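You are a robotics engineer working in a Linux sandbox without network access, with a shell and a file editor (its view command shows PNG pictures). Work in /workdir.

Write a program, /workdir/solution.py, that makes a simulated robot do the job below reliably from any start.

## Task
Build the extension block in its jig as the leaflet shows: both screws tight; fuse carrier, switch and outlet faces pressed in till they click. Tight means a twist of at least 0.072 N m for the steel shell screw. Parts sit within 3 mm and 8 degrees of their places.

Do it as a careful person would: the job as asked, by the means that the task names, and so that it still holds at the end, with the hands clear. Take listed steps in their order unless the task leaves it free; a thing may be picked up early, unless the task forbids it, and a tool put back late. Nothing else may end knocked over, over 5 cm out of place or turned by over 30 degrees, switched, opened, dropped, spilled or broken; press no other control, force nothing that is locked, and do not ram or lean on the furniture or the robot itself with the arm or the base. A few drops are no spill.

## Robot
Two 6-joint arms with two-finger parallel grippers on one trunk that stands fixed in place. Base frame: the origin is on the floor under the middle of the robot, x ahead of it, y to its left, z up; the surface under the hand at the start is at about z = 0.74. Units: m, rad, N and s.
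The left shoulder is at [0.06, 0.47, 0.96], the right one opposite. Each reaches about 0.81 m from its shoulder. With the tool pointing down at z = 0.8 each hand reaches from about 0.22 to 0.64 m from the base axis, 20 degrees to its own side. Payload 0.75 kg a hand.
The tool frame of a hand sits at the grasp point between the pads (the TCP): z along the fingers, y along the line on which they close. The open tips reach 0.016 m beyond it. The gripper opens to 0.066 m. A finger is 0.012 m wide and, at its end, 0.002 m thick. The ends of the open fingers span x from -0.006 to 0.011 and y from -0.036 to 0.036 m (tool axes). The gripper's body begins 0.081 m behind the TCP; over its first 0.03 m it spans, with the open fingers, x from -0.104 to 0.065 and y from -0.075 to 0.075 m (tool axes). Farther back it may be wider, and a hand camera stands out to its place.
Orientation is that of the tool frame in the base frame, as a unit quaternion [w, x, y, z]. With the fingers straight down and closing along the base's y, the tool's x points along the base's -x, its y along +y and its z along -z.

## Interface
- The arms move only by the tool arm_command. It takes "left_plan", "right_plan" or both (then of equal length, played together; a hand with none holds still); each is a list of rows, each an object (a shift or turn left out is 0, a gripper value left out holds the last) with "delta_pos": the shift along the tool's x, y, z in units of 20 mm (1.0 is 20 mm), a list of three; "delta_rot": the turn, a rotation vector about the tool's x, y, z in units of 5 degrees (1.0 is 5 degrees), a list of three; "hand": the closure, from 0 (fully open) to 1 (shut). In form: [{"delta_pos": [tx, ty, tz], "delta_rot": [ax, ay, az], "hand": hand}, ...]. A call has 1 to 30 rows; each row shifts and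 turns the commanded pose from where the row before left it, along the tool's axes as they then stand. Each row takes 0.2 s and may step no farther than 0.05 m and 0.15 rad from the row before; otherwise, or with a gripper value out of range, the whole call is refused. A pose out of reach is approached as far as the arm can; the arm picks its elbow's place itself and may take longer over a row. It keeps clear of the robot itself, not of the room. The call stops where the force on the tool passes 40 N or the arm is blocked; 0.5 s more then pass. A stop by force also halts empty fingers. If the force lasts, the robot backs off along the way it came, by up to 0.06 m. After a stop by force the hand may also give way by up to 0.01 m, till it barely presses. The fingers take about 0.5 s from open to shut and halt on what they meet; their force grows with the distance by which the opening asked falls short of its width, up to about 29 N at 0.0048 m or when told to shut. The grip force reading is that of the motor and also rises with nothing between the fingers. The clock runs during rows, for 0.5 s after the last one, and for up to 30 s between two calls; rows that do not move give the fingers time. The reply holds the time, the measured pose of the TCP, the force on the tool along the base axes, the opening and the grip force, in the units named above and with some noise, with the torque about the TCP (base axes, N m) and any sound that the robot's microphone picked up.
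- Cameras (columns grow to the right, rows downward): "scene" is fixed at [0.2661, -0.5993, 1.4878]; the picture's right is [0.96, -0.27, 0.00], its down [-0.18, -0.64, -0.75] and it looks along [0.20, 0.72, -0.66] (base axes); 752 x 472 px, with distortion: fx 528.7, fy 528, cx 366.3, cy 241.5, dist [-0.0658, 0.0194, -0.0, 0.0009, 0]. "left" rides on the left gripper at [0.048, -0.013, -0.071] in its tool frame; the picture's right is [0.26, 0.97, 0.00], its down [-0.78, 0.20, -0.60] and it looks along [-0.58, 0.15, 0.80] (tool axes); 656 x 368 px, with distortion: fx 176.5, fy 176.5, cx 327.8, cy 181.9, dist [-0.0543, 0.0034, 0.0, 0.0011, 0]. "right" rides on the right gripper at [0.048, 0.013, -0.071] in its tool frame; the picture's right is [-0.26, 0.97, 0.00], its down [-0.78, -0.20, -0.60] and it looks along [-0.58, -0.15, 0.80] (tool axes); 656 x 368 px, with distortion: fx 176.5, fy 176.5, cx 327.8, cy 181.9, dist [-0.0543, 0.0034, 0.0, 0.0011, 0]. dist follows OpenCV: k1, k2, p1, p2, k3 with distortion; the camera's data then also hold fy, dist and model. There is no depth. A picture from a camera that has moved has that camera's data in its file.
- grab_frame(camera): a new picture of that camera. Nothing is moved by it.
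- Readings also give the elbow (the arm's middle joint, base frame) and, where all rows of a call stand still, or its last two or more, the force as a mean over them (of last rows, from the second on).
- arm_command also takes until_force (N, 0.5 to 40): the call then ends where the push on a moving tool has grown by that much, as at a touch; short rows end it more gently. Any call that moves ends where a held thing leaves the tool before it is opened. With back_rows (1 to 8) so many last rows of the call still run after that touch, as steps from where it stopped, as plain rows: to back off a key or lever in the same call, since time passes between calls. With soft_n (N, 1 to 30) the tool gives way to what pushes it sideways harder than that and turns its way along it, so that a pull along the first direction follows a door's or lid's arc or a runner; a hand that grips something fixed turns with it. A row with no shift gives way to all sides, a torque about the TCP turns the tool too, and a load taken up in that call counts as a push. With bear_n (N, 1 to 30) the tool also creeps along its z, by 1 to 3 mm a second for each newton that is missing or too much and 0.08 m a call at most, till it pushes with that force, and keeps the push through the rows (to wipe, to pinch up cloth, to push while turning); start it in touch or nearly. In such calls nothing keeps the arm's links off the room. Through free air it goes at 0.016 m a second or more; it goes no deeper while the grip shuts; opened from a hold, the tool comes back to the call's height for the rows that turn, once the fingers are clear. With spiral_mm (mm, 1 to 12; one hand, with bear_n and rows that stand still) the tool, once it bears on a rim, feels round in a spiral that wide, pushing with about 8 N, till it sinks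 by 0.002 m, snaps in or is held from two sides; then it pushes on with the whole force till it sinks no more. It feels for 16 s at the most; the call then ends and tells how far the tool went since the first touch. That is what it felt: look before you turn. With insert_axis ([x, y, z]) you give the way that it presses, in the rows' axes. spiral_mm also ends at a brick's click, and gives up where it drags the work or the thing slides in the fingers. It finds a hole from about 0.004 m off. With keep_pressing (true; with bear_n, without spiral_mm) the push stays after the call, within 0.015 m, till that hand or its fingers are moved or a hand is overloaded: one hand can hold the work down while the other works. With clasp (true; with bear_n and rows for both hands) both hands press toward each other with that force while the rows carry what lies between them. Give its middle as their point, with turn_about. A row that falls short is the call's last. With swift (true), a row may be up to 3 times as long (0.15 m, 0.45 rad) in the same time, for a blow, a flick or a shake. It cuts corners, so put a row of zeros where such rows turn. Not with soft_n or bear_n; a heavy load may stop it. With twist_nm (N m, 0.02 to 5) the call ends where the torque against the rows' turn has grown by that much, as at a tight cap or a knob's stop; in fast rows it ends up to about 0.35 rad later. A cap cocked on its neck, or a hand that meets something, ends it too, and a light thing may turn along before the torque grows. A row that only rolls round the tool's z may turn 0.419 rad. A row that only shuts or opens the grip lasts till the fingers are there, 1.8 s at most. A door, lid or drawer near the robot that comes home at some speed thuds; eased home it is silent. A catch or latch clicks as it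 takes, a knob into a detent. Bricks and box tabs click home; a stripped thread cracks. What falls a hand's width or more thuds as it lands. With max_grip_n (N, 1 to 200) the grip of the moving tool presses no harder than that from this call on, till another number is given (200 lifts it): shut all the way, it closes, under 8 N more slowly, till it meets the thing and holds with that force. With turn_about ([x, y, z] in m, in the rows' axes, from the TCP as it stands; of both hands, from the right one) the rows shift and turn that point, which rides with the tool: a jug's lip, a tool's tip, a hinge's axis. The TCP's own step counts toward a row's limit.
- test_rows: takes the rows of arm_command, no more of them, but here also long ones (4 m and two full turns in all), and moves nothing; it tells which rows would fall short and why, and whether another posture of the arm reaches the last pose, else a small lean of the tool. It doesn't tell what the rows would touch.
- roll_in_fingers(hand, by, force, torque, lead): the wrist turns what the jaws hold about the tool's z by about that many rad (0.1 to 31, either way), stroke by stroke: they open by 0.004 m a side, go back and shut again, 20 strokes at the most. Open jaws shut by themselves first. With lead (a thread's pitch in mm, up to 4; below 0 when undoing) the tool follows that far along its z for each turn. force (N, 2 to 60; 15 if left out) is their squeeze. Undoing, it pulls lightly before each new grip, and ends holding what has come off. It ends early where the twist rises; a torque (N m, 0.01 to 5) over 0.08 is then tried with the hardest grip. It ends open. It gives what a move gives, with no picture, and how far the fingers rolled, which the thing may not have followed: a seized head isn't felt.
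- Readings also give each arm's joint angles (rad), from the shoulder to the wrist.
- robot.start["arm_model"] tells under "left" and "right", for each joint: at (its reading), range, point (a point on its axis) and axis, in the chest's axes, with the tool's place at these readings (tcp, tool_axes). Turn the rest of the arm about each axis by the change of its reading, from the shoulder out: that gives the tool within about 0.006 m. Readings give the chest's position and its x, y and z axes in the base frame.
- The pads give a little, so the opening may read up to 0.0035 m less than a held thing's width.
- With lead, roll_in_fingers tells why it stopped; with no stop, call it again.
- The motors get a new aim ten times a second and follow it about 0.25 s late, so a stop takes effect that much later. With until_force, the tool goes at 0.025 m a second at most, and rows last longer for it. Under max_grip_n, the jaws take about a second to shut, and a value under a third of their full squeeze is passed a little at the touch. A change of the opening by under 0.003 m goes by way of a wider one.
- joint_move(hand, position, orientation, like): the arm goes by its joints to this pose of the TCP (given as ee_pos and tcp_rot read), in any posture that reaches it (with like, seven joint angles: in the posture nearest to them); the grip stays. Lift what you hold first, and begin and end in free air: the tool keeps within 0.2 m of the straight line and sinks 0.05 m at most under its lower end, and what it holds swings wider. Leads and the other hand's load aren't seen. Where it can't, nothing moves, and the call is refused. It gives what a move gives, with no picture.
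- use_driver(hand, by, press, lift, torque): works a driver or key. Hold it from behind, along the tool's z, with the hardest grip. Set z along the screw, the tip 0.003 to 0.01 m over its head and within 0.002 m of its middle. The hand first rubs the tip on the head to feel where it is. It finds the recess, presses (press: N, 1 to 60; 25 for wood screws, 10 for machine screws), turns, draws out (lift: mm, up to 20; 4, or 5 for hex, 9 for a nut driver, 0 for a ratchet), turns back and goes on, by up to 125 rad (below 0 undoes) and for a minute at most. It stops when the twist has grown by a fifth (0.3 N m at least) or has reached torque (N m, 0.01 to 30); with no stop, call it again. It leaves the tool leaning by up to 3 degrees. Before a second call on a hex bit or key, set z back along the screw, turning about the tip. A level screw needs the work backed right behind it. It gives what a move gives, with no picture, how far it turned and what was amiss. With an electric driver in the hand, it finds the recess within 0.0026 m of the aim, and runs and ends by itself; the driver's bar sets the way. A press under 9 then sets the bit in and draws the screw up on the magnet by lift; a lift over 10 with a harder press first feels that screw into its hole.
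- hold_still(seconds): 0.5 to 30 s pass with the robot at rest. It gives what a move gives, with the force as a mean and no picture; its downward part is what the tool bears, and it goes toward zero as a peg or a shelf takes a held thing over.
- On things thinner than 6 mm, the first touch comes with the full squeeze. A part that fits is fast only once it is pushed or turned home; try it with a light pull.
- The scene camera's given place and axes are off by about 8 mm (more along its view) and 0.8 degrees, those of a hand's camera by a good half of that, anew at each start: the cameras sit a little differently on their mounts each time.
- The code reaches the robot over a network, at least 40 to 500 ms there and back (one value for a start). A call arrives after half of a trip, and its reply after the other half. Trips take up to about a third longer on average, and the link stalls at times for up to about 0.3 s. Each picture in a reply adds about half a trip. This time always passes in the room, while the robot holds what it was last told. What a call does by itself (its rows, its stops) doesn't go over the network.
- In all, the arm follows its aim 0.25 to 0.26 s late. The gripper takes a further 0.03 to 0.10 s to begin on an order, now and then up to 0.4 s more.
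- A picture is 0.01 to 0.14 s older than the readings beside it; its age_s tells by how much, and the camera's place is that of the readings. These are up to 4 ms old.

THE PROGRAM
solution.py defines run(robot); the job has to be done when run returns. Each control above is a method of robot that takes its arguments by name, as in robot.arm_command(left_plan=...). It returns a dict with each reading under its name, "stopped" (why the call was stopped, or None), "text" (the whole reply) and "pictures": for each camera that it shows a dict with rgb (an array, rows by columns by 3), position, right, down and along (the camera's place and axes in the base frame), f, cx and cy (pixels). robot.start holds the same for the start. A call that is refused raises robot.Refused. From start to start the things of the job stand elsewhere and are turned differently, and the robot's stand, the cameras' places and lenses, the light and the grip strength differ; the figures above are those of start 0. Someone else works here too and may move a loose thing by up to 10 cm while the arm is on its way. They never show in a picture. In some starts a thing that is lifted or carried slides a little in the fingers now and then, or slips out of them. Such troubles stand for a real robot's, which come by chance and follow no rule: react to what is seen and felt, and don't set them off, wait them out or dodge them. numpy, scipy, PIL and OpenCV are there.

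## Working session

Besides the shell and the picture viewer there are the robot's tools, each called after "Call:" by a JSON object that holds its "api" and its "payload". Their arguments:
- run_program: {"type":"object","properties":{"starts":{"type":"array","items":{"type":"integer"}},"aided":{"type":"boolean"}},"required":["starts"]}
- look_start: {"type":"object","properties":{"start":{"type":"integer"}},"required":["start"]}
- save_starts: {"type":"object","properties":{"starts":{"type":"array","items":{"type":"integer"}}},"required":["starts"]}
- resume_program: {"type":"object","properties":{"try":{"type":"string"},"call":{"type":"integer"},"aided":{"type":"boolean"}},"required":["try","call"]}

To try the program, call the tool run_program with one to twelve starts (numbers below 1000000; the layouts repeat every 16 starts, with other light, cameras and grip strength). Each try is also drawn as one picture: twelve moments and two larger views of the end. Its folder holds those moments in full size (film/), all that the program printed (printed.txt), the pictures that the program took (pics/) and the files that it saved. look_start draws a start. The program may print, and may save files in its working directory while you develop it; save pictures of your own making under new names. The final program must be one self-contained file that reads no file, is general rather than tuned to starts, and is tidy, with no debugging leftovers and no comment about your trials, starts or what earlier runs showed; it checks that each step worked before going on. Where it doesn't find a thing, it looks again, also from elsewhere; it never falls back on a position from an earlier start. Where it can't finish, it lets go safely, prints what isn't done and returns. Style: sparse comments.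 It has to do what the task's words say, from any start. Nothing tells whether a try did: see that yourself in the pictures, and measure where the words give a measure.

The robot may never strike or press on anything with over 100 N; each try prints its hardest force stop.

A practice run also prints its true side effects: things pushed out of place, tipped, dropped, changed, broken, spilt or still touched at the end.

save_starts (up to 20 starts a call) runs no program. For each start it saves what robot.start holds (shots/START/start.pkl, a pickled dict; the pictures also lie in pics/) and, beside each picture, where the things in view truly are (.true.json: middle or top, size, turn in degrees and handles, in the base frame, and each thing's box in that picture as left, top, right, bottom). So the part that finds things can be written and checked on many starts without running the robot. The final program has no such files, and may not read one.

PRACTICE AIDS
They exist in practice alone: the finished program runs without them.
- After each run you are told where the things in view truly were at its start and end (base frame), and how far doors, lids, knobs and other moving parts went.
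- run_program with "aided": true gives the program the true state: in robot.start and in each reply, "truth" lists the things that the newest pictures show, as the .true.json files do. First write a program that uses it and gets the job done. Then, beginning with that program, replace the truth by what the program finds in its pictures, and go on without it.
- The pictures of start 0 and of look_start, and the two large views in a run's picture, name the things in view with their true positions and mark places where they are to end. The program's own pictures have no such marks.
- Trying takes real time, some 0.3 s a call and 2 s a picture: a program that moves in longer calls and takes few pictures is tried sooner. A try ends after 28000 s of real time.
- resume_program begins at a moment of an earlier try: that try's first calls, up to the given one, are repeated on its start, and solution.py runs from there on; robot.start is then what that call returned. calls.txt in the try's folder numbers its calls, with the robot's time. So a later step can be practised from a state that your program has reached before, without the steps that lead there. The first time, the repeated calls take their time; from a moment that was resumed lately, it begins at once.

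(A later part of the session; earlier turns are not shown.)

```bash
cd /workdir; cat src/60_handling.py src/70_board.py
```

```text
# ---------------------------------------------------------------- picking up and setting down

SHELL_BLOCKS = (walls(0, 214, 50, 3, 0, RIM) + [box(0, 0, 214, 50, 0, 7)] + [box(x, 0, 10, 10, 0, 27) for x in SCREW_X]
                + [box(a * 94, b * 23.3, 8, 2.4, 0, 20) for a in (-1, 1) for b in (-1, 1)])
WORKING_X = .415
HANDLES = {'right': [((187, -33), 28)], 'left': [((-245, 0), 16), ((-245, 40), 16), ((-165, 0), 16)]}


class Handling(Finder):
    def obstacles(self, without=None, sunk=0):
        if not self.parts:
            return super().obstacles()
        return Obstacles(self.furniture(sunk) + [around(self.jig, solid, 'shell') for solid in SHELL_BLOCKS]
                         + [part.block() for part in self.parts if part is not without and part.grip is None])

    def working_pose(self):
        return self.home @ at(y=min(WORKING_X - self.home[0, 3], 0) / MM)

    def handle_zone(self, side):
        point, width = HANDLES[side][0]
        return around(self.jig, box(*point, 20, width + 36, 0, 30))

    def lid_zone(self):
        return around(self.jig, box(*FREE_MIDDLE, 232, 64, 0, 30))

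    def rides(self, part):
        local = inv(self.jig) @ part.T
        return (apply(local, part.kind.shape.corners)[:, 2].min() > -.003
                and inside_board(apply(local, part.kind.middle)) > (.025 if part.kind is UPPER else 0))

    def crowding(self, arm, T, width, obstacles, gaps=(.012, .007)):
        """The cost of having the fingers around a thing at this tool pose, and the opening for it."""
        near, best = obstacles.near(T[:3, 3], .17), (np.inf, OPEN)
        shut = near.arm_clearance(arm.side, inverse(arm.side, T), hand_points(width))
        for k, opening in enumerate(np.minimum(width + np.array(gaps), OPEN)):
            if shut > .001 and best[0] > .4 * k:
                clearances = near.distances(apply(T, hand_points(opening))).min(1)
                above = near.distances(apply(shifted(T, .015 * Z), hand_points(opening))).min()
                room, body = min(shut, clearances.min(), above), clearances[-len(HAND_POINTS):].min()
                cost = .4 * k + (max(.005 - room, 0) / .0025) ** 2 + (max(.015 - body, 0) / .008) ** 2
                best = min(best, (cost if room > .001 else np.inf, opening))
        return best

    def askew_grips(self, part):
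        """Grips that are turned about the vertical from the part's sides; span is the part's width as they meet it."""
        grips, up = [], part.T[2, :3]
        for grip, skew in itertools.product(part.kind.grips, np.array([-36, -24, -12, 12, 24, 36]) * DEG):
            if abs(up @ grip.T[:3, 1]) < .15 and up @ grip.T[:3, 2] < -.5:
                T = nudged(grip.T, np.r_[0, 0, 0, up * skew], part.kind.middle)
                span = max(np.ptp(part.kind.shape.corners @ T[:3, 1]).round(3), grip.width)
                grips += [Record(T=T, width=grip.width, span=span, cost=grip.cost + 2 * abs(skew))] * int(span < OPEN - .008)
        return grips

    def plan(self, part, goals, grips, seating=False):
        """The best arm and grip to take the part to one of the goals, each a cost and a pose in the jig's frame."""
        kind, best = part.kind, Record(cost=np.inf, part=part)
        if not (goals and grips):
            return best
        here, there = self.obstacles(part, 3), self.obstacles(part, 0 if seating else 3)
        extra, places = np.array([cost for cost, _ in goals]), self.jig @ np.array([T for _, T in goals])
        places[:, 2, 3] += (kind.catch + .003) * (seating and kind in (SCREW, FACE))
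        if part.grip is None:
            tools = part.T @ np.array([grip.T for grip in grips])
            options = [(cost + grip.cost, arm, grip) for arm in self.arms.values()
                       for cost, grip in zip(awkwardness(arm.side, tools), grips) if cost < np.inf]
        else:
            options = [(0, arm, Record(T=part.grip, width=arm.widths[0], span=arm.opening)) for arm in self.arms.values() if arm.part is part]
        checks = 0
        for cost, arm, grip in sorted(options, key=lambda option: option[0]):
            if cost + extra.min() > best.cost - .05 or checks > 2500:
                break
            puts = extra + awkwardness(arm.side, places @ grip.T) * (1 + seating)
            if cost + puts.min() >= best.cost - .05:
                continue
            crowded, opening = self.crowding(arm, part.T @ grip.T, grip.span, here) if part.grip is None else (0, OPEN)
            for k in np.argsort(puts)[:12]:
                checks += 1
                total = cost + crowded + puts[k]
                if total >= best.cost - .05:
                    break
                total += self.crowding(arm, places[k] @ grip.T, grip.span, there, (.007,))[0] * (1 + seating)
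                if total < best.cost:
                    best = Record(cost=total, part=part, arm=arm, G=grip.T, width=grip.width, span=grip.span,
                                  opening=opening, pick_cost=cost + crowded, goal=goals[k][1])
        return best

    def plan_seating(self, part, seat):
        grips = [grip for grip in part.kind.grips if grip.seating]
        return self.plan(part, [(0, seat @ twin) for twin in part.kind.twins], grips, True)

    def plan_rest(self, part, seats):
        """To a free place that is handy for one of the seats, upright or a quarter turn nearer to it.

        Failing that, the part makes a detour: it is only moved, as it lies and however it can be gripped.
        """
        kind = part.kind
        tips = [np.eye(3)] if part.T[2, 2] > -.5 else [R for R in flat_poses(kind) if abs(R[2, 2]) < .5]
        plan = self.plan(part, self.rest_goals(part, seats, tips), kind.grips)
        plan.detour, extra = False, 5 + 2 * part.detours
        if plan.cost > extra + 2 and part.grip is None:
            obstacles = self.obstacles(part, 3)
            goals = [(cost + extra + self.uprighting_cost(kind, self.jig @ T, obstacles), T)
                     for cost, T in self.rest_goals(part, seats, [part.T[:3, :3]])]
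            other = self.plan(part, goals, kind.grips + self.askew_grips(part))
            other.detour = True
            return min(plan, other, key=lambda plan: plan.cost)
        return plan

    def uprighting_cost(self, kind, T, obstacles):
        """How much worse than at best a part in this pose could be gripped to stand it up."""
        grips = [grip for grip in kind.grips if grip.T[2, 2] < -.68 and (T @ grip.T)[2, 2] < -.62]
        options = [(cost + grip.cost, arm, grip) for arm in self.arms.values() if grips
                   for cost, grip in zip(awkwardness(arm.side, T @ np.array([grip.T for grip in grips])), grips)]
        return min([4] + [cost + self.crowding(arm, T @ grip.T, grip.width, obstacles)[0] - 1.2 * (T[2, 2] < .5)
                          for cost, arm, grip in sorted(options, key=lambda option: option[0])[:2] if cost < 4])

    def rest_goals(self, part, seats, tips):
        kind, cell, low = part.kind, .005, np.array([-.48, -.3, 0])
        grid = low + cell * np.moveaxis(np.indices((192, 80, 1)), 0, -1)[:, :, 0]
        inside = inside_board(grid)
        grid[..., 2] = -BOARD_THICKNESS * MM * (inside < 0)
        things = Obstacles([b for b in self.obstacles(part).blocks if b.name not in ('bench', 'board')]
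                           + [self.handle_zone(side) for side in HANDLES]
                           + [self.lid_zone() for other in self.others(part) if other.kind is UPPER and not self.rides(other)])
        room = np.array([things.distances(apply(self.jig, row + .005 * Z)).min(1) for row in grid])
        bench = np.minimum(np.abs(grid[..., 0]) - BOARD[2] / 2 * MM - .008,
                           apply(inv(self.home) @ self.jig, grid)[..., 1] - BENCH_FRONT * MM)
        bench = np.minimum(bench, .3 - np.abs(grid[..., 0]))
        room = np.minimum(room, np.where(inside > 0, inside + .012 * (kind is UPPER), bench))
        spots, work = grid[::3, ::3].reshape(-1, 3), self.working_pose()
        later = np.where(spots[:, 2:] < 0, apply(self.jig, spots), apply(work, spots))
        handy = [norm((later - shoulder)[:, :2]) for shoulder in SHOULDER.values()
                 if min(norm(((work @ seat)[:3, 3] - shoulder)[:2]) for seat in seats) < .61]
        fixed = 25 * np.clip(np.min(handy, 0) - .55, 0, .2) + 1. * (spots[:, 2] < 0) + 1.5 * norm(spots - [0, -.11, 0])
        goals, wanted = [], .03 if kind is SCREW else .022
        for tip, yaw in itertools.product(tips, np.arange(0, 360, 30) * DEG):
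            R = rot(Z * yaw) @ tip
            skin = (kind.skin - kind.middle) @ R.T
            index = np.clip((spots[:, None, :2] + skin[:, :2] - low[:2]) / cell + .5, 0, np.array(room.shape) - 1).astype(int)
            free = room[index[..., 0], index[..., 1]].min(1)
            costs = fixed + (np.maximum(wanted - free, 0) / .012) ** 2 + .2 * abs(np.sin(yaw)) + 99 * (free < .006)
            foot = -(kind.shape.corners - kind.middle) @ R[2]
            goals += [(costs[k], pose(R, spots[k] + Z * foot.max() - R @ kind.middle)) for k in np.argsort(costs)[:120:2]
                      if costs[k] < 99]
        return goals

    def lower(self, arm, T, **options):
        """Comes down on a tool pose from above, correcting on the way."""
        arm.move(shifted(T, .014 * Z), step=.009, **options)
        arm.trim()
        arm.move(shifted(T, .006 * Z), step=.003, fine=True)
        arm.trim()
        return arm.move(T, step=.002, fine=True)

    def rise(self, arm, height):
        arm.settle()
        T = arm.T
        path = arm.line(shifted(T, .012 * Z), step=.004, fine=True)
        return arm.play(path + list(arm.sweep(path[-1], arm.raised(path[-1], T[2, 3] + height))))

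    def refit(self, part, view):
        kind, T = part.kind, part.T
        views = self.screened(kind, [view], self.others(part), part.centre)
        flat, shifts = np.abs(T[2, :3]).max() > .995, lattice((11, 11, 0), 1)
        fits = []
        for turn in (0, -10, 10)[:1 if kind is UPPER or kind is SCREW and flat else 3]:
            start = nudged(T, np.r_[0, 0, 0, 0, 0, turn * DEG], part.centre)
            match = edge_match(kind.shape, start, views, shifts, 1.2) - (norm(shifts) / .04) ** 2
            for shift in [shifts[match.argmax()]] + [0 * Z] * (turn == 0):
                fits.append(self.weigh(kind, shifted(start, shift), flat, views, (2, 2, .4, .3, .3, 5) if flat else (2, 2, 1, 3, 3, 4)))
        found = best_of(fits)
        note('  refit', kind.name, found.worth, found.score, found.colour, (gap(T, found.T) * 1e3).round(1), DEV.robot.err(kind, found.T))  #D
        picture(view, [(kind.shape, found.T)], 'refit')  #D
        if found.worth < kind.sure - .3:
            raise Lost(f'the {kind.name} is not where it was')
        part.place(found.T)

    def see_held(self, arm, view, floor=None):
        """Corrects the grip, since a part can slide and swing between the pads; floor is its height, if known.

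        A long part that stands on something is level, and a picture cannot tell a strip's height.
        """
        part, axes, fits = arm.part, view.tool[:3, :3], []
        kind, T = part.kind, view.tool @ inv(part.grip)
        shape, pad = Hidden(kind.shape, [(self.shell(), self.jig)]), apply(view.tool, np.array([PAD_X, 0, 11]) * MM)
        tall = not floor and kind is not STRIP
        steps = lattice((4, 0, 4), 1) - [0, 0, .002] if tall else lattice((5, 0, 0), .5)
        shifts = steps[:, :1] * unit(np.cross(axes[:, 1], Z)) + steps * Z
        swings = np.arange(-6, 7) * min(3 * DEG, .004 / kind.size)
        for swing in [np.cross(T[:3, 2], Z) @ axes[:, 1]] if floor and kind.long else swings:
            U = nudged(T, np.r_[0, 0, 0, axes[:, 1] * swing], pad)
            U = shifted(U, Z * (floor - apply(U, kind.shape.corners)[:, 2].min())) if floor else U
            costs = (norm(steps) / .02) ** 2 + (swing / .27) ** 2
            k = np.argmax(edge_match(shape, U, [view], shifts, .8) - costs)
            found = fit([shape], shifted(U, shifts[k]), [view], (.6, .3, .6 if tall else .15, .3, .8, .4), (2, 1.5), axes,
                        kind.middle)
            fits.append((found.score + agreement(kind, found.T, [view])[0] * (kind is not SCREW) - costs[k], found.T))
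        worth, found = max(fits, key=lambda entry: entry[0])
        note('  held', kind.name, worth, (gap(inv(view.tool) @ T, inv(view.tool) @ found) * [1e3, 1e3, 1e3, 57, 57, 57]).round(1), DEV.robot.err(kind, found))  #D
        picture(view, [(kind.shape, found)], 'held')  #D
        part.T, part.grip = found, inv(found) @ view.tool

    def check_hold(self, arm):
        if not arm.holds():
            raise Lost(f'the {arm.part.kind.name} is not held as it should be')

    def pick(self, plan):
        part = plan.part
        if plan.cost == np.inf:
            part.misses.append(part.centre)
            raise Lost(f'no way to grip the {part.kind.name}')
        arm = plan.arm
        note('pick', part.kind.name, arm.side, 'cost', plan.cost, plan.pick_cost, 'tilt', np.arccos(-(part.T @ plan.G)[2, 2]) / DEG, 'q', inverse(arm.side, part.T @ plan.G))  #D
        for _ in range(3):
            T, planned = part.T @ plan.G, part.centre
            self.go(arm, arm.raised(inverse(arm.side, T @ at(z=-28)), T[2, 3] + .035), max(plan.opening, .04), .015)
            arm.reset()
            arm.stay(1)
            self.refit(part, self.look(arm))
            if norm(part.centre - planned) < .005:
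                break
        T = part.T @ plan.G
        cost, opening = self.crowding(arm, T, plan.span, self.obstacles(part, 3))
        if cost + awkwardness(arm.side, T) > plan.pick_cost + 1:
            raise Trouble(f'the planned grip does not suit the {part.kind.name}')
        self.lower(arm, T, opening=opening)
        if norm(gap(T, arm.T)[:3]) > .0012:
            arm.trim()
            arm.move(T, step=.001, fine=True)
        note('  at', (gap(T, arm.T) * 1e3).round(1))  #D
        arm.settle()
        arm.shut(plan.width, plan.span)
        slip = gap(np.eye(4), inv(T) @ arm.T) * [1, 0, 1, 0, 1, 0]
        part.grip, arm.part = plan.G @ nudged(np.eye(4), slip), part
        note('  width', arm.width * 1e3, (gap(T, arm.T) * 1e3).round(1))  #D
        if not arm.holds():
            part.misses.append(part.centre)
        self.check_hold(arm)
        self.rise(arm, .03)
        self.check_hold(arm)

    def let_go(self, arm, by=.009):
        part, arm.part = arm.part, None
        part.T, part.grip = arm.T @ inv(part.grip), None
        arm.relax()
        arm.stay(1)
        arm.stay(4, opening=min(max(arm.widths[0], arm.width) + by, OPEN))

    def carry(self, arm, goal, height):
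        """Takes the held part to a height over a pose in the jig's frame."""
        part = arm.part
        T = shifted(self.jig @ goal @ part.grip, Z * height)
        self.go(arm, arm.raised(inverse(arm.side, T), T[2, 3] + .018), margin=.012)
        arm.reset()
        arm.move(T, step=.005)
        self.check_hold(arm)
        view = self.look(arm, True)
        if part.kind.long:
            self.see_held(arm, view)

    def set_down(self, plan):
        part, arm = plan.part, plan.arm
        self.carry(arm, plan.goal, .02)
        T = self.jig @ plan.goal
        self.lower(arm, shifted(T @ part.grip, .003 * Z))
        arm.feel_down(.008)
        note('set down', part.kind.name, plan.goal[:3, 3] * 1e3, (gap(T @ part.grip, arm.T) * 1e3).round(1), DEV.robot.true(part.kind, T)['tilt'])  #D
        self.let_go(arm, .012)
        part.place(shifted(T, gap(T, part.T)[:3] * [1, 1, 0]))
        self.rise(arm, .04)
        note('  ', DEV.robot.err(part.kind, part.T))  #D

    def free_hands(self):
        """Sets down what a hand holds and takes the hands up; tells whether a part's place is unknown after that."""
        unknown = False
        for arm in self.arms.values():
            if arm.part and arm.holds():
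                self.rise(arm, .03)
                plan = self.plan_rest(arm.part, arm.part.kind.seats)
                if plan.cost < np.inf:
                    with contextlib.suppress(Trouble):
                        self.set_down(plan)
            if arm.part:
                unknown = True
                if arm.width > .002:
                    arm.feel_down(arm.T[2, 3] - self.jig[2, 3] + .01)
                self.let_go(arm, .012)
            if arm.T[2, 3] < self.jig[2, 3] + .06:
                self.rise(arm, .04)
        return unknown

    def recover(self, part, trouble):
        note('TROUBLE', trouble)  #D
        if (self.free_hands() or isinstance(trouble, Lost)) and part:
            with contextlib.suppress(Trouble):
                self.find(part)

    def shift(self, plan):
        self.pick(plan)
        self.set_down(plan)
        plan.part.detours += plan.detour
        if plan.span > plan.width:
            self.find(plan.part)
# ---------------------------------------------------------------- sliding the board

class Board(Handling):
    def in_the_way(self, points, goal):
        return any(inside_board(apply(inv(T), points)).max() > -.008 for T in [self.jig] + between(self.jig, goal, .02))

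    def plan_handle(self, arm, goal):
        obstacles = Obstacles([b for b in self.obstacles(sunk=3).blocks if b.name != 'fixture'])
        options = [Record(cost=np.inf)]
        for (point, width), yaw, pitch in itertools.product(HANDLES[arm.side], (0, np.pi), np.arange(-40, 41, 5) * DEG):
            R = downward(yaw, pitch)
            G = pose(R, (np.r_[point, 1 + 4.6 * abs(np.sin(pitch))] - R @ [PAD_X, 0, 16]) * MM)
            cost = awkwardness(arm.side, np.array([self.jig, goal]) @ G).sum()
            if cost < np.inf:
                crowded, opening = self.crowding(arm, self.jig @ G, width * MM, obstacles)
                cost += crowded + self.crowding(arm, goal @ G, width * MM, Obstacles(driver(self.home, 334, 24)))[0]
                options.append(Record(cost=cost, opening=opening, width=width * MM, G=G))
        return min(options, key=lambda option: option.cost)

    def take_handle(self, arm, goal):
        plan = self.plan_handle(arm, goal)
        for _ in range(3 * (plan.cost < np.inf)):
            T = self.jig @ plan.G
            self.travel(arm, arm.raised(inverse(arm.side, T), T[2, 3] + .04), plan.opening, .015)
            arm.reset()
            arm.stay(1)
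            self.look(arm)
            self.lower(arm, T)
            arm.shut(plan.width)
            note('handle', arm.side, plan.cost, plan.G[:3, 3] * 1e3, arm.width * 1e3, (gap(T, arm.T) * 1e3).round(1))  #D
            if arm.holds(.005):
                return
            self.release_handle(arm)
        raise Trouble('the board could not be taken hold of')

    def release_handle(self, arm):
        arm.stay(3, opening=arm.opening + .01)
        self.rise(arm, .04)

    def slide(self, goal):
        """Both hands take the board by its fixtures and slide it."""
        arms, start = list(self.arms.values()), self.jig
        riders = [part for part in self.parts if self.rides(part)]
        self.park()
        self.take_handle(arms[0], goal)
        try:
            self.take_handle(arms[1], goal)
        except Trouble:
            self.release_handle(arms[0])
            raise
        holds = [inv(start) @ arm.T for arm in arms]
        forces = np.tile(unit(gap(start, goal)[:3]) * 5 - 2.5 * Z, (2, 1))
        for k, jig in enumerate(between(start, goal, .008) + [goal] * 6):
            misses = [gap(arm.T, jig @ hold)[:3] * [1, 1, 0] for arm, hold in zip(arms, holds)]
            if jig is goal and norm(misses).max() < .002 or not all(arm.holds(.005) for arm in arms):
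                break
            for arm, hold, force in zip(arms, holds, forces):
                arm.move(jig @ hold, step=.003, force=force)
            for arm, hold, force in zip(arms, holds, forces):
                force += gap(arm.T, jig @ hold)[:3] * [150, 150, 900] + .4 * Z
                force[:] = np.clip(force, [-14, -14, -9], [14, 14, -2.5])
            note(' slide', *[(gap(arm.T, jig @ hold)[:3] * 1e3).round(1) for arm, hold in zip(arms, holds)], forces.round(1).tolist(), [a.reply[a.side + '_ft_force'] for a in arms], [a.reply['stopped'] for a in arms])  #D
        ends = [arm.T for arm in arms]
        for arm in arms:
            arm.goal = arm.q
            arm.stay(2)
        for arm in arms:
            self.release_handle(arm)
        self.jig = shifted(goal, np.mean([gap(goal @ hold, end)[:3] for hold, end in zip(holds, ends)], 0) * [1, 1, 0])
        for part in riders:
            part.T = self.jig @ inv(start) @ part.T
        start = self.jig
        self.find_jig()
        for part in riders:
            part.T = self.jig @ inv(start) @ part.T

    def find_jig(self):
        views = []
        for arm in self.arms.values():
            sign = np.sign(SHOULDER[arm.side][1])
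            T = self.jig @ pose(downward(np.pi / 2), np.array([-sign * 100, -70, 150]) * MM)
            self.go(arm, arm.raised(inverse(arm.side, T), 0), OPEN)
            views.append(arm.look())
        T = fit([MAT_SHAPE], self.jig, views, (10, 10, .3, .1, .1, 3), (16, 10, 6, 3)).T
        starts = [T] + [nudged(self.jig, gap(self.jig, find_mat(view).T) * [1, 1, 0, 0, 0, 1]) for view in views]
        found = max((fit([MAT_SHAPE, self.shell()], T, views, (2, 2, .3, .05, .05, 1), (4, 3, 2, 1.5)) for T in starts),
                    key=lambda found: found.score)
        note('jig', found.score, (gap(self.jig, found.T) * 1e3).round(1))  #D
        self.jig = nudged(self.jig, gap(self.jig, found.T) * [1, 1, 0, 0, 0, 1])

    def within(self, zone):
        return [part for part in self.parts if part.kind not in (STRIP, UPPER) and part.seat is None
                and Obstacles([zone]).distances(apply(part.T, part.kind.skin)).min() < .012]

    def touched(self, goal):
        return [part for part in self.parts if not self.rides(part) and self.in_the_way(apply(part.T, part.kind.skin), goal)]

    def hindrances(self, goal):
        """The parts to be moved first: those ahead of the board, on the upper shell's resting place or at the handles.

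        A part that the board would only brush is moved where that is easy.
        """
        way = np.sign((inv(self.jig) @ goal)[1, 3])
        parts = [part for part in self.touched(goal)
                 if (apply(inv(self.jig), part.centre)[1] / MM - BOARD[1]) * way > BOARD[3] / 2 - 26
                 or self.plan_rest(part, part.kind.seats).cost < 4]
        for part in parts:
            if part.kind is UPPER and self.plan_rest(part, UPPER.seats).cost > 5:
                return self.within(self.lid_zone()) or parts
        for arm in self.arms.values():
            if not parts and self.plan_handle(arm, goal).cost > 6:
                parts = self.within(self.handle_zone(arm.side))
        return parts

    def move_board(self, goal):
        failed, reviewed = [], False
        while norm(gap(self.jig, goal)[:3]) > .015:
            part = max(self.hindrances(goal), key=lambda part: part.kind.size - failed.count(part), default=None)
            if failed.count(part) > 5:
                raise Trouble(f'the {part.kind.name} could not be cleared away' if part else 'the board does not slide')
            failed.append(part)
            try:
                if part:
                    self.shift(self.plan_rest(part, part.kind.seats))
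                elif reviewed:
                    brushed = self.touched(goal)
                    self.slide(goal)
                    self.review(brushed)
                else:
                    reviewed = True
                    self.review(self.parts)
            except Trouble as trouble:
                self.recover(part, trouble)
```

```bash
cd /workdir; cat src/80_assembly.py src/85_screws.py src/90_job.py
```

```text
# ---------------------------------------------------------------- putting the parts in

UP = np.array([0, 0, 1, 0])
RUN_UP = np.array([0, 0, .005, .008, 0, .015])
TOUCH = .004
TIPS = np.array([.0028, 0, .016])
PRESSES = {SWITCH: (4, 6, 8, 11, 14, 18), FUSE: (4, 6, 8, 11, 14, 18), FACE: (3, 6, 9)}


class Fitting:
    """A held part at its seat. A place is x, y, z and yaw of its foot, from the middle of the seat's rim."""

    def __init__(self, arm, home):
        self.arm, self.part, self.kind = arm, arm.part, arm.part.kind
        self.rim = shifted(home, Z * self.kind.depth)
        self.miss, self.tried = np.zeros(4), []
        above = self.rim @ at(z=12) @ self.part.grip
        for _ in range(3):
            if abs(inverse(arm.side, above)[0] - arm.q[0]) > .0025:
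                arm.settle()
                arm.move(above, step=.002)
        arm.settle()
        self.sides = np.sign(self.joints(-UP * TOUCH) - self.joints(UP * .005))

    def place(self, read=None):
        T = forward(self.arm.side, inverse(self.arm.side, self.arm.read_pose if read is None else read) + self.arm.offset)
        return gap(np.eye(4), inv(self.rim) @ T @ inv(self.part.grip))[[0, 1, 2, 5]]

    def tool(self, place):
        place = place - self.miss
        return self.rim @ pose(rot(Z * place[3]), place[:3]) @ self.part.grip

    def joints(self, place):
        return inverse(self.arm.side, self.arm.without_waist(self.tool(place)))

    def peck(self, place, learn=(.7, .7, 0, .7)):
        """Lifts the part and lets it down again, each joint coming from the same side, so that the miss repeats."""
        arm = self.arm
        top = shifted(forward(arm.side, arm.goal), Z * (.005 + max(-self.place()[2], 0)))
        down = [self.joints(place + UP * height) for height in np.linspace(.009, 0, 5)]
        if arm.play(arm.line(top, step=.0051, fine=True) + [down[0] - self.sides * RUN_UP] * 2 + down):
            raise Trouble(f'the {self.kind.name} ran into something')
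        landed = self.place()
        self.miss += np.clip(landed - place, [-.004] * 3 + [-.03], [.004] * 3 + [.03]) * learn
        note('   peck', f4(place), '->', f4(landed), 'miss', f4(self.miss), self.arm.q[0] * 1e3, tz(self))  #D
        return landed

    def land(self, aside):
        """Learns how the pecks miss, and lets the part down beside its seat until it stands."""
        self.miss = np.zeros(4)
        self.peck(aside + UP * .011, learn=(.8, .8, 0, .8))
        self.peck(aside + UP * .009, learn=.8)
        self.peck(aside + UP * .007)
        if not self.arm.feel_down(.011 + self.kind.depth):
            raise Trouble(f'the {self.kind.name} found no rim')
        if self.kind.long:
            self.arm.stay(2, force=-3 * Z)
        note('   landed', f4(self.place()), tz(self))  #D

    def edge_in(self):
        """A strip is led in by its ribs, but one end stays on a stop; it is edged along until that end drops."""
        arm, entry = self.arm, self.place()
        first = depth = -entry[2]
        for step in range(1, 7):
            if depth > .0052 or depth > max(first + .0022, .0042):
                return True
            spot = entry + [-.0013 * step, .0012 * (-1) ** step * (depth < .0015), 0, 0]
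            spot[2] = -depth
            arm.move(self.tool(spot + UP * .002), self.tool(spot), step=.0015, fine=True)
            arm.move(self.tool(spot - UP * .002), step=.001, force=-3.5 * Z, fine=True)
            depth = -self.place()[2]
            note('   edge', f4(self.place()), tz(self))  #D
        return depth > min(.0045, max(first + .0022, .002))

    def seek(self, pecks, doubt):
        """Pecks wherever the seat is likeliest, given the misses so far; a peck slides a little outward on the rim."""
        out = (level(self.arm.q[0]) @ self.rim[:3, :3])[:2]
        reach = np.array([out / .55, out[::-1] * [-1, 1] / .32]).T / MM
        seats = (RANDOM.standard_t(5, (700, 2)) * doubt @ (inv(self.rim) @ self.arm.T)[:2, :2].T)
        cover = lambda spots: np.exp(-.5 * norm((seats - spots[..., None, :]) @ reach) ** 2)
        covers, odds = cover(seats), np.ones(len(seats))
        for read in self.tried:
            odds *= 1 - .5 * cover(self.place(read)[:2] - out * .0005)
        for k in range(pecks):
            spot = seats[np.argmax(covers @ odds)] + out * .0005
            landed = self.peck(np.r_[spot, -TOUCH, RANDOM.normal() * .002 * (k > 1)])
            if landed[2] > .0015:
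                break
            if landed[2] < -.0012 and self.sink():
                return True
            odds *= 1 - .85 * cover(landed[:2] - out * .0005)
            self.tried.append(self.arm.read_pose)

    def sink(self):
        """Lets a part that has found its seat slide down; where it hangs, it is eased up and tried a little aside."""
        arm, way = self.arm, self.kind.depth - self.kind.catch
        entry, last, hangs = self.place(), 0, 0
        while True:
            here = self.place()
            if norm((here - entry)[:2]) > .004 or hangs > 9:
                return False
            if here[2] < -max(.75 * way, way - .0012):
                return True
            if here[2] < last - .001:
                arm.move(self.tool(here - UP * TOUCH), step=.002, fine=True)
            else:
                hangs += 1
                aside = np.r_[level(2.4 * hangs)[:2] * .0012, 0, RANDOM.normal() * .012 * self.kind.long]
                spot = entry + aside + UP * (here[2] - entry[2])
                arm.move(self.tool(spot + UP * .0015), self.tool(spot - UP * .003), step=.0015, fine=True)
            last = min(here[2], last)
            note('   sink', hangs, f4(self.place()), tz(self))  #D

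    def press(self):
        """Pushes harder and harder, until it clicks."""
        arm, start = self.arm, self.arm.T
        for force in PRESSES.get(self.kind, (2, 4) if self.kind.long else (1, 3)):
            if not arm.clicked:
                arm.relax()
                arm.move(shifted(start, Z * (arm.T[2, 3] - start[2, 3] - .002)), step=.001, force=-Z * force, fine=True)
                note('   press', force, f4(self.place()), tz(self), arm.clicked)  #D


class Assembly(Board):
    def fetch(self, part, seat):
        """Picks the part up for its seat; one that lies badly for that is first set down handier."""
        plan = self.plan_seating(part, seat)
        if part.grip is not None and plan.cost < np.inf:
            return plan
        for _ in range(3):
            note('plan', part.kind.name, plan.cost)  #D
            if plan.cost < {SCREW: 5, STRIP: np.inf}.get(part.kind, 2.5):
                break
            rest = self.plan_rest(part, [seat])
            if rest.cost == np.inf:
                break
            now, part.T = part.T, self.jig @ rest.goal
            after, part.T = self.plan_seating(part, seat), now
            note('  rest', rest.cost, after.cost)  #D
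            if plan.cost < after.cost + 1.5 + .3 * rest.cost + 2 * (part.kind is SCREW) and plan.cost < np.inf:
                break
            self.shift(rest)
            plan = self.plan_seating(part, seat)
        self.pick(plan)
        return plan

    def put_in(self, part, seat):
        """Takes a part to its seat and lets it slide in, down to the floor or the catch."""
        plan = self.fetch(part, seat)
        arm = plan.arm
        self.carry(arm, plan.goal, part.kind.depth + .014)
        checkpoint(self, 'carried')  #D
        fitting, arm.clicked = Fitting(arm, self.jig @ plan.goal), False
        for pecks, doubt, scale in (9, 1, 1), (12, 1.4, 1.3), (15, 1.8, 1.5):
            fitting.land(part.kind.aside * [scale, scale * (-1) ** (pecks + 1), 0, 0])
            self.check_hold(arm)
            if part.kind is STRIP:
                if fitting.edge_in():
                    return fitting
                fitting.peck(UP * .011, learn=0)
                self.see_held(arm, self.look(arm, True))
                continue
            self.see_held(arm, self.look(arm, True, True), fitting.rim[2, 3])
            note('  on rim', f4(fitting.place()), tz(fitting))  #D
            if part.T[2, 2] < np.cos(9 * DEG):
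                break
            if fitting.seek(pecks, doubt * np.array([.0007, .0004])):
                return fitting
        raise Trouble(f'the {part.kind.name} does not go in')

    def press_face(self, arm, face):
        """Presses on a face with the shut fingertips."""
        R = arm.T[:3, :3]
        T = pose(R, apply(face.T, FACE.high * Z) - R @ TIPS)
        self.lower(arm, shifted(T, .005 * Z), opening=0)
        for force in 4, 7, 10, 14, 18:
            if not arm.clicked:
                arm.move(T, step=.001, force=-Z * force, fine=True)
                note('  top', force, (gap(T, arm.T)[:3] * 1e3).round(1), DEV.robot.rel(face), arm.clicked)  #D
        self.rise(arm, .03)

    def seat_pose(self, kind, seat):
        return self.jig @ shifted(seat, Z * kind.catch * (kind is SCREW))

    def looks_seated(self, part, view):
        """Whether the picture, or failing that a closer search, shows the part in its seat."""
        kind, T = part.kind, part.T
        found = self.weigh(kind, T, True, [view], (1, 1, 1, .5, .5, 1))
        note('DONE', kind.name, DEV.robot.rel(part), found.worth, found.score, found.colour, (gap(T, found.T) * 1e3).round(1))  #D
        picture(view, [(kind.shape, found.T)], 'done')  #D
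        if found.worth > kind.sure - .2:
            return True
        found = self.examine(part, part.centre, True)[0]
        return bool(found) and any(norm(step[:3]) < .003 and norm(step[3:]) < 16 * DEG
                                   for twin in kind.twins for step in [gap(T @ twin, found.T)])

    def fit_part(self, part, seat):
        fitting = self.put_in(part, seat)
        arm, kind = fitting.arm, part.kind
        note('IN', kind.name, f4(fitting.place()), tz(fitting))  #D
        fitting.press()
        if kind in (SWITCH, FUSE) and not arm.clicked:
            raise Trouble(f'the {kind.name} does not click')
        self.let_go(arm)
        self.rise(arm, .03)
        part.T, part.seat = self.seat_pose(kind, seat), seat
        if kind is FACE and not arm.clicked:
            self.look(arm, True)
            self.press_face(arm, part)
        note('SEATED', kind.name, DEV.robot.rel(part), arm.clicked)  #D
        if not (arm.clicked if kind in PRESSES else self.looks_seated(part, self.look(arm, True))):
            raise Lost(f'the {kind.name} is not in its seat')

    def install(self, kind, seat):
        tried = []
        for attempt in range(8):
            part = min((part for part in self.parts if part.kind is kind and part.seat is None),
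                       key=lambda part: min(self.plan_seating(part, seat).cost, 6) + 3 * tried.count(part)
                       + norm(part.centre - (self.jig @ seat)[:3, 3]) - 99 * (part.grip is not None))
            tried.append(part)
            try:
                self.fit_part(part, seat)
                checkpoint(self, kind.name)  #D
                return part
            except Trouble as trouble:
                part.seat = None
                if kind is STRIP and any(arm.part and arm.holds() for arm in self.arms.values()):
                    note('TROUBLE', trouble)  #D
                    self.rise(next(arm for arm in self.arms.values() if arm.part), .03)
                    continue
                self.recover(part, trouble)
                if attempt in (2, 5):
                    self.review(self.parts)
        raise Trouble(f'the {kind.name} could not be put in')


# ---------------------------------------------------------------- tightening the screws

HEAD_WIDTH, HEAD_HEIGHT = .009, .0032
STRADDLE, HOVER, STROKE = .016, .0013, 1.8
TIGHT = .08


class Turning:
    """Fingers on either side of a screw's head; angles count from the middle of the wrist's range."""

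    def __init__(self, arm, centre):
        self.arm, self.centre, self.miss = arm, centre, np.zeros(3)
        self.axes = min((downward(yaw) for yaw in np.arange(0, 360, 5) * DEG),
                        key=lambda R: abs(inverse(arm.side, pose(R, centre + .016 * Z))[5]))

    def tool(self, angle, height):
        R = self.axes @ rot(Z * angle)
        return pose(R, self.centre + Z * height - self.miss - R @ TIPS)

    def angle(self):
        return yaw_of(self.axes.T @ forward(self.arm.side, self.arm.goal)[:3, :3])

    def tips(self):
        return apply(self.arm.T, TIPS) - self.centre

    def path(self, angle, *heights, step=.13):
        """Rolls to the angle at the first height, then goes on to the others."""
        angles = np.linspace(self.angle(), angle, 2 + int(abs(angle - self.angle()) / step))
        poses = [self.tool(a, heights[0]) for a in angles] + [self.tool(angle, h) for h in heights[1:]]
        return [inverse(self.arm.side, self.arm.without_waist(T)) for T in poses]

    def grip(self, angle, tolerance):
        """Rolls the open fingers back and shuts them; tells whether they hold the head."""
        for _ in range(5):
            self.arm.play(self.path(angle, .005, .004, .003, .002, HOVER))
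            off = self.tips() - HOVER * Z
            self.miss += np.clip(off, -.003, .003) * .7
            note('   regrip', (off * 1e3).round(1))  #D
            if -.0009 < off[2] < tolerance and norm(off) < .003:
                break
        self.arm.shut(HEAD_WIDTH, rows=4)
        return self.arm.holds(.002)

    def turn(self, angle, step=.13, twist=TIGHT):
        """Tells whether the twist stopped the roll."""
        arm = self.arm
        stopped = arm.play(self.path(angle, HOVER, step=step), force=-1.5 * Z, twist_nm=twist)
        note('  turn', twist, self.angle(), 'w', arm.width * 1e3, 'tq', arm.reply[arm.side + '_torque'][2], arm.reply[arm.side + '_grip_force'], (self.tips() * 1e3).round(1), DEV.robot.rel(self.part))  #D
        return bool(stopped and 'twist' in stopped)

    def release(self):
        self.arm.stay(3, opening=STRADDLE, force=-2 * Z)

    def head_is_down(self):
        """Feels the head's height with the shut fingertips."""
        arm = self.arm
        arm.play(self.path(0, .003, .007, .012))
        arm.stay(3, opening=0)
        arm.trim()
        arm.move(self.tool(0, .008), step=.002, fine=True)
        down = arm.feel_down(.008) and self.tips()[2] < HEAD_HEIGHT + .0018
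        note('  head', self.tips()[2] * 1e3, down)  #D
        arm.move(self.tool(0, .012), step=.003, fine=True)
        arm.stay(3, opening=STRADDLE)
        return down


class Screwing(Assembly):
    def straddle(self, screw):
        """Brings the open fingers down around the head, until they touch the upper shell."""
        centre = apply(self.jig @ screw.seat, .016 * Z)
        turning = Turning(self.nearest_arm(centre), centre)
        turning.part = screw  #D
        arm = turning.arm
        self.go(arm, inverse(arm.side, turning.tool(0, .028)), STRADDLE, .012)
        arm.reset()
        arm.stay(1)
        self.look(arm, True)
        self.lower(arm, turning.tool(0, .004))
        if not arm.feel_down(.008) or abs(turning.tips()[2]) > .0028:
            raise Trouble('the fingers did not get around the screw')
        note('straddle', (turning.tips() * 1e3).round(1))  #D
        turning.centre = centre + Z * turning.tips()[2]
        return turning

    def tighten(self, screw):
        """Rolls the screw in with the hardest grip until the twist stops two strokes in a row."""
        turning, stops, misses = self.straddle(screw), 0, 0
        for stroke in range(22):
            held = turning.grip(-STROKE, .0018 if stroke < 7 and not stops else .0007)
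            misses = 0 if held else misses + 1
            if held:
                if stroke == 2:  #D
                    for k, twist in enumerate((.06, .04, .03, .02)): turning.turn(-STROKE + .7 * (k + 1), twist=twist)  #D
                stops = (stops + 1) * (turning.turn(.5 - STROKE, .04) if stops else turning.turn(STROKE))
            turning.release()
            if misses > 2:
                raise Lost('the fingers do not find the screw')
            if stops > 1 or stroke == 16:  #D
                for twist in (.04, .06, .07, .08, .09, .1, .11):  #D
                    if turning.grip(-.3, .0007): turning.turn(.3, .04, twist)  #D
                    turning.release()  #D
                break  #D
            if stops > 1:
                break
        down = turning.head_is_down()
        self.rise(turning.arm, .03)
        note('TIGHT', stops, DEV.robot.rel(screw))  #D
        stops = 2  #D
        if not down or stops < 2:
            raise Trouble('the screw is not tight')
        screw.T = self.jig @ screw.seat

    def fasten(self, screw):
        for _ in range(4):
            try:
                return self.tighten(screw)
            except Trouble as trouble:
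                note('TROUBLE', trouble)  #D
                self.free_hands()
                if not self.looks_seated(screw, self.look(self.nearest_arm(screw.centre), True)):
                    seat, screw.seat = screw.seat, None
                    self.find(screw)
                    self.install(SCREW, seat)
        raise Trouble('a screw could not be tightened')


# ---------------------------------------------------------------- the job

class Job(Screwing):
    def build(self, steps):
        """Works through the steps, striking each one off when it is done."""
        self.scan()
        self.take_stock()
        checkpoint(self, 'stock')  #D
        self.move_board(self.working_pose())
        checkpoint(self, 'near')  #D
        self.work(steps)

    def work(self, steps):
        while steps:
            action, kind, seat = steps[0]
            if action == 'fit':
                self.install(kind, seat)
            else:
                self.fasten(next(part for part in self.parts if part.seat is seat))
                checkpoint(self, 'tight')  #D
            del steps[0]

    def leave(self):
        self.free_hands()
        try:
            self.move_board(self.home)
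        finally:
            self.park()


def leaflet_steps():
    return [(action, kind, seat) for kind in KINDS for action in ('fit', 'tighten')[:1 + (kind is SCREW)]
            for seat in kind.seats]


def run(robot):
    robot = Truth(Rec(robot))  #D
    job, steps = Job(robot), leaflet_steps()
    DEV.S = job  #D
    try:
        job.build(steps)
    except (Trouble, robot.Refused) as trouble:
        note(traceback.format_exc())  #D
        print(f'Stopped: {trouble}. Not done:', ', '.join(f'{action} {kind.name}' for action, kind, _ in steps))
    try:
        job.leave()
    except (Trouble, robot.Refused) as trouble:
        note(traceback.format_exc())  #D
        print(f'The board may not be back in its place: {trouble}.')
    note('END', len(steps), (gap(job.home, job.jig) * 1e3).round(1))  #D
```

```bash
cd /workdir; cat dev/aid.py dev/build.py dev/ed.py dev/exp10.py; ls runs/020_start5
```

```text
import sys,time,pickle,traceback,os; sys.path.insert(0,'/workdir/dev')
from rec import Rec
np.set_printoptions(precision=3,suppress=True,linewidth=250)
NAMES={'grey cord sleeve':SLEEVE,'upper block shell':UPPER,'brass contact strip':STRIP,'blue fuse carrier':FUSE,'black mains switch':SWITCH,'steel shell screw':SCREW,'pink outlet face':FACE}
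DEV=Record(f=None,robot=None,n=0,S=None)
def short(x):
    if isinstance(x,(float,np.floating)): return round(float(x),2)
    if isinstance(x,(tuple,list)): return type(x)(short(y) for y in x)
    return x
def note(*a):
    if DEV.f is None: DEV.f=open('log.txt','w')
    print(f'[{getattr(DEV.robot,"n",0)} {getattr(DEV.robot,"now",0):.0f}s c{time.process_time():.0f}]',*[short(x) for x in a],file=DEV.f,flush=True)
def picture(v,items,tag):
    os.makedirs('dbg',exist_ok=True); w=copy.copy(v); w.cache={}; w.arm=None; w.rgb=None; w.range=None; w.mask=cv2.imencode('.png',(v.range==0).astype(np.uint8))[1]; w.side=v.arm.side; w.call=v.call=getattr(v,'call',DEV.robot.last)
    w.jig=DEV.S.jig; w.held=v.arm.part and (v.arm.part.kind.name,v.arm.part.grip); w.parts=[(p.kind.name,p.T,p.seat is not None) for p in DEV.S.parts]
    names={id(k.shape):n for n,k in NAMES.items()}; names.update({id(LOWER):'lower',id(CLOSED):'closed',id(MAT_SHAPE):'mat'})
    pickle.dump((vars(w),[(names.get(id(s)),T) for s,T in items]),open(f'dbg/{w.call:04d}_{tag}.pkl','wb'))
def start_id(robot):
    return min(range(16),key=lambda s:norm(np.array(pickle.load(open(f'/workdir/shots/{s}/start.pkl','rb'))['left_ee_pos'])-robot.start['left_ee_pos']))
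NOBODY=dict(centre=[0,0,0],tilt=-1,yaw=0,foot_top_z=[0,0],name='')
class Truth:
    def __init__(s,robot): s.r=robot; s.start=robot.start; s.Refused=robot.Refused; s.things=[]; s.n=0; s.now=0; s.last=0; s.limit=1e9; s.add(robot.start); DEV.robot=s
    def __reduce__(s): return (str,('robot',))
    def add(s,r):
        new=r.get('truth') or []; s.now=r.get('time',s.now); s.new=new
        s.things=[t for t in s.things if not any(n['name']==t['name'] and (norm(np.subtract(n['centre'],t['centre']))<.02 or not any(w in t['name'] for w in('face','screw','strip','eye'))) for n in new)]+list(new)
    def __getattr__(s,name):
        if name.startswith('__'): raise AttributeError(name)
        def call(**kw):
            if s.n>s.limit and name=='grab_frame': raise Skip()
            r=getattr(s.r,name)(**kw); s.n+=1; s.add(r)
            if name=='grab_frame': s.last=s.n
            tail=r['text'].split('chest axes')[-1].split('\n')[1:] if name!='grab_frame' else []
            if r.get('stopped') or tail: note('   >>',name,r.get('stopped') or '',' '.join(tail)[:400])
            return r
        return call
    def get(s,name): return [t for t in s.things if name in t['name']]
    def jig(s):
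        t=s.get('lower block shell')
        return at(t[0]['centre'][0]*1e3,t[0]['centre'][1]*1e3,752,t[0]['yaw']*DEG) if t else DEV.S.jig
    def true(s,kind,T):
        c=apply(s.jig()@inv(DEV.S.jig)@T,kind.middle)
        return min([t for t in s.new if NAMES.get(t['name']) is kind] or [t for t in s.things if NAMES.get(t['name']) is kind] or [NOBODY],key=lambda t:norm(t['centre']-c))
    def err(s,kind,T):
        t=s.true(kind,T); U=s.jig()@inv(DEV.S.jig)@T
        if t is NOBODY: return ''
        return f"err {((apply(U,kind.middle)-t['centre'])*1e3).round(0)} tilt {np.arccos(np.clip(T[2,2],-1,1))/DEG:.0f}/{t['tilt']} yaw {yaw_of(U)/DEG:.0f}/{t['yaw']}"
    def rel(s,part):
        "true place of a part relative to the lower shell"
        t=s.true(part.kind,part.T); J=s.jig()
        return f"true {(apply(inv(J),t['centre'])*1e3).round(0)} yaw {t['yaw']-yaw_of(J)/DEG:.0f} tilt {t['tilt']} z {[round((z-.752)*1e3) for z in t['foot_top_z']]}"
def checkpoint(S,tag):
    os.makedirs('state',exist_ok=True)
    d=dict(jig=S.jig,home=S.home,parts=[(p.kind.name,p.T,p.seat,p.grip) for p in S.parts],
           arms={h:{**{k:v for k,v in vars(a).items() if k not in('robot','reply','masks','part')},'part':a.part and S.parts.index(a.part)} for h,a in S.arms.items()})
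    pickle.dump(d,open(f'state/{DEV.robot.n}.pkl','wb')); note('CHECKPOINT',tag)
def restore(S,path):
    d=pickle.load(open(path,'rb')); S.jig,S.home=d['jig'],d['home']; S.parts=[]
    for n,T,seat,grip in d['parts']:
        k=[k for k in KINDS if k.name==n][0]; p=Part(k,T); p.T=T; p.grip=grip; p.seat=None if seat is None else min(k.seats,key=lambda s:norm((s-seat)[:3,3])); S.parts.append(p)
    for h,v in d['arms'].items():
        a=S.arms[h]; vars(a).update(v); a.part=None if v['part'] is None else S.parts[v['part']]; a.masks={}; a.view()
def resumed(robot,cls,first,state):
    from rec import Rec
    robot=Truth(Rec(robot)); robot.start=pickle.load(open(f'/workdir/shots/{first}/start.pkl','rb')); S=DEV.S=cls(robot); restore(S,state)
    r=robot.hold_still(seconds=.5)
    for a in S.arms.values(): a.read(r)
    return S
def f4(w): return (w*[1e3,1e3,1e3,1/DEG]).round(1).tolist()
def tz(F):
    "true foot height over the rim, centre height error, tilt, true xy from seat"
    k=F.kind; T=F.arm.T@inv(F.part.grip); t=DEV.robot.true(k,T); rim=inv(DEV.S.jig)@F.rim
    c=apply(inv(DEV.robot.jig()@rim),t['centre'])-k.middle
    return f"true z {(t['foot_top_z'][0]-.752-rim[2,3])*1e3:.0f} c {(c*1e3).round(0).astype(int).tolist()} t {t['tilt']}"
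class Skip(BaseException): pass
_work=Job.work
def dev_work(self,steps):
    for step in list(steps):
        DEV.robot.limit=DEV.robot.n+(260 if step[0]=='tighten' else 200)
        try:
            _work(self,[step]); steps[:]=[s for s in steps if s is not step]
        except (Skip,Exception) as e:
            DEV.robot.limit=1e9
            note('SKIPPED',step[0],step[1].name,repr(e),'' if isinstance(e,(Skip,Trouble)) else traceback.format_exc())
            self.free_hands()
            if step[1] is UPPER: break
    DEV.robot.limit=1e9
Job.work=dev_work
"""build.py [dev|final|expN]"""
import glob,sys,re
src=''.join(open(f).read() for f in sorted(glob.glob('/workdir/src/[0-9]*.py'))).rstrip()+'\n'
open('/workdir/dev/lib.py','w').write(src)
aid=open('/workdir/dev/aid.py').read()
if len(sys.argv)>1:
    if sys.argv[1]=='final': out=''.join(l for l in src.splitlines(True) if not l.rstrip().endswith('#D'))
    elif sys.argv[1]=='dev': out=src+'\n\n'+aid
    else: out=src+'\n\n'+open(f'/workdir/dev/{sys.argv[1]}.py').read().replace('#AID',aid).replace('from lib import *','')
    compile(out,'solution','exec'); open('/workdir/solution.py','w').write(out)
def edit(p,*pairs):
    p='/workdir/src/'+p; s=open(p).read()
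    for a,b in pairs:
        if isinstance(a,tuple):
            i=s.index(a[0]); j=s.index(a[1],i) if a[1] else len(s); s=s[:i]+b+s[j:]
        else:
            assert a in s,(p,a); s=s.replace(a,b)
    open(p,'w').write(s)
from lib import *
#AID
E8=open('/workdir/dev/exp8.py').read(); exec(E8[E8.index('class Lab'):E8.index('_land=')].replace('class Lab','class Lab8'))
class Lab(Lab8):
    def heights(self,part,tag):
        pass
    def tighten(self,part,k):
        c=apply(self.jig@part.seat,[0,0,.016]); arm=min(self.arms.values(),key=lambda a:norm(c-SHOULDER[a.side]))
        W=Turning(arm,c); W.part=part
        self.go(arm,inverse(arm.side,W.tool(0,.028)),STRADDLE,.012); arm.reset(); arm.stay(1); v=self.look(arm,True); picture(v,[(SCREW.shape,part.T)],'screw')
        self.lower(arm,W.tool(0,.004)); note('at',(W.tips()*1e3).round(1),arm.q,DEV.robot.rel(part)); arm.sounds.clear()
        arm.feel_down(.007); note('lid',(W.tips()*1e3).round(1)); W.centre=W.centre+Z*W.tips()[2]
        W.stroke(1.3,0); W.stroke(1.3,0); yaws=[]
        for n in range(30):
            W.stroke(1.3,(8,15)[k])
            if n%6==0: picture(arm.look(),[(SCREW.shape,part.T)],'screw')
            t=DEV.robot.true(SCREW,part.T); yaws.append(t['yaw'])
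            if len(yaws)>2 and abs(wrap((yaws[-1]-yaws[-2])*DEG))<.3 and abs(wrap((yaws[-2]-yaws[-3])*DEG))<.3 or 'crack' in arm.sounds: break
        for g in ((0,8,11,14,17,20,24,40,40,0),(0,15,15,18,18,0))[k]: W.stroke(.4,g)
        picture(arm.look(),[(SCREW.shape,part.T)],'screw')
        arm.play(W.path(0,.003,.006,.01)); arm.stay(4,opening=0); arm.trim(); arm.move(W.tool(0,.007),step=.002,fine=True); arm.feel_down(.007); note('head',(W.tips()*1e3).round(1))
        self.rise(arm,.03); part.T=self.jig@part.seat; v=self.look(arm,True); picture(v,[(SCREW.shape,part.T)],'tight'); note('TIGHT',DEV.robot.rel(part))
def dry_patch():
    Arm.feel_down=lambda s,h:True
def run(robot):
    S=resumed(robot,Lab,5,'/workdir/runs/011_start5/state/430.pkl')
    try:
        assert S.install(UPPER,UPPER.seats[0])
        [S.find(p) for p in S.parts if p.kind is SCREW]
        for seat in SCREW.seats: S.install(SCREW,seat)
        for k,p in enumerate([p for p in S.parts if p.kind is SCREW and p.seat is not None]): S.tighten(p,k)
        for seat in FACE.seats[:2]: S.install(FACE,seat)
    except Exception: note(traceback.format_exc())
calls.pkl
calls.txt
dbg
film.png
log.txt
printed.txt
solution.py
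state
```

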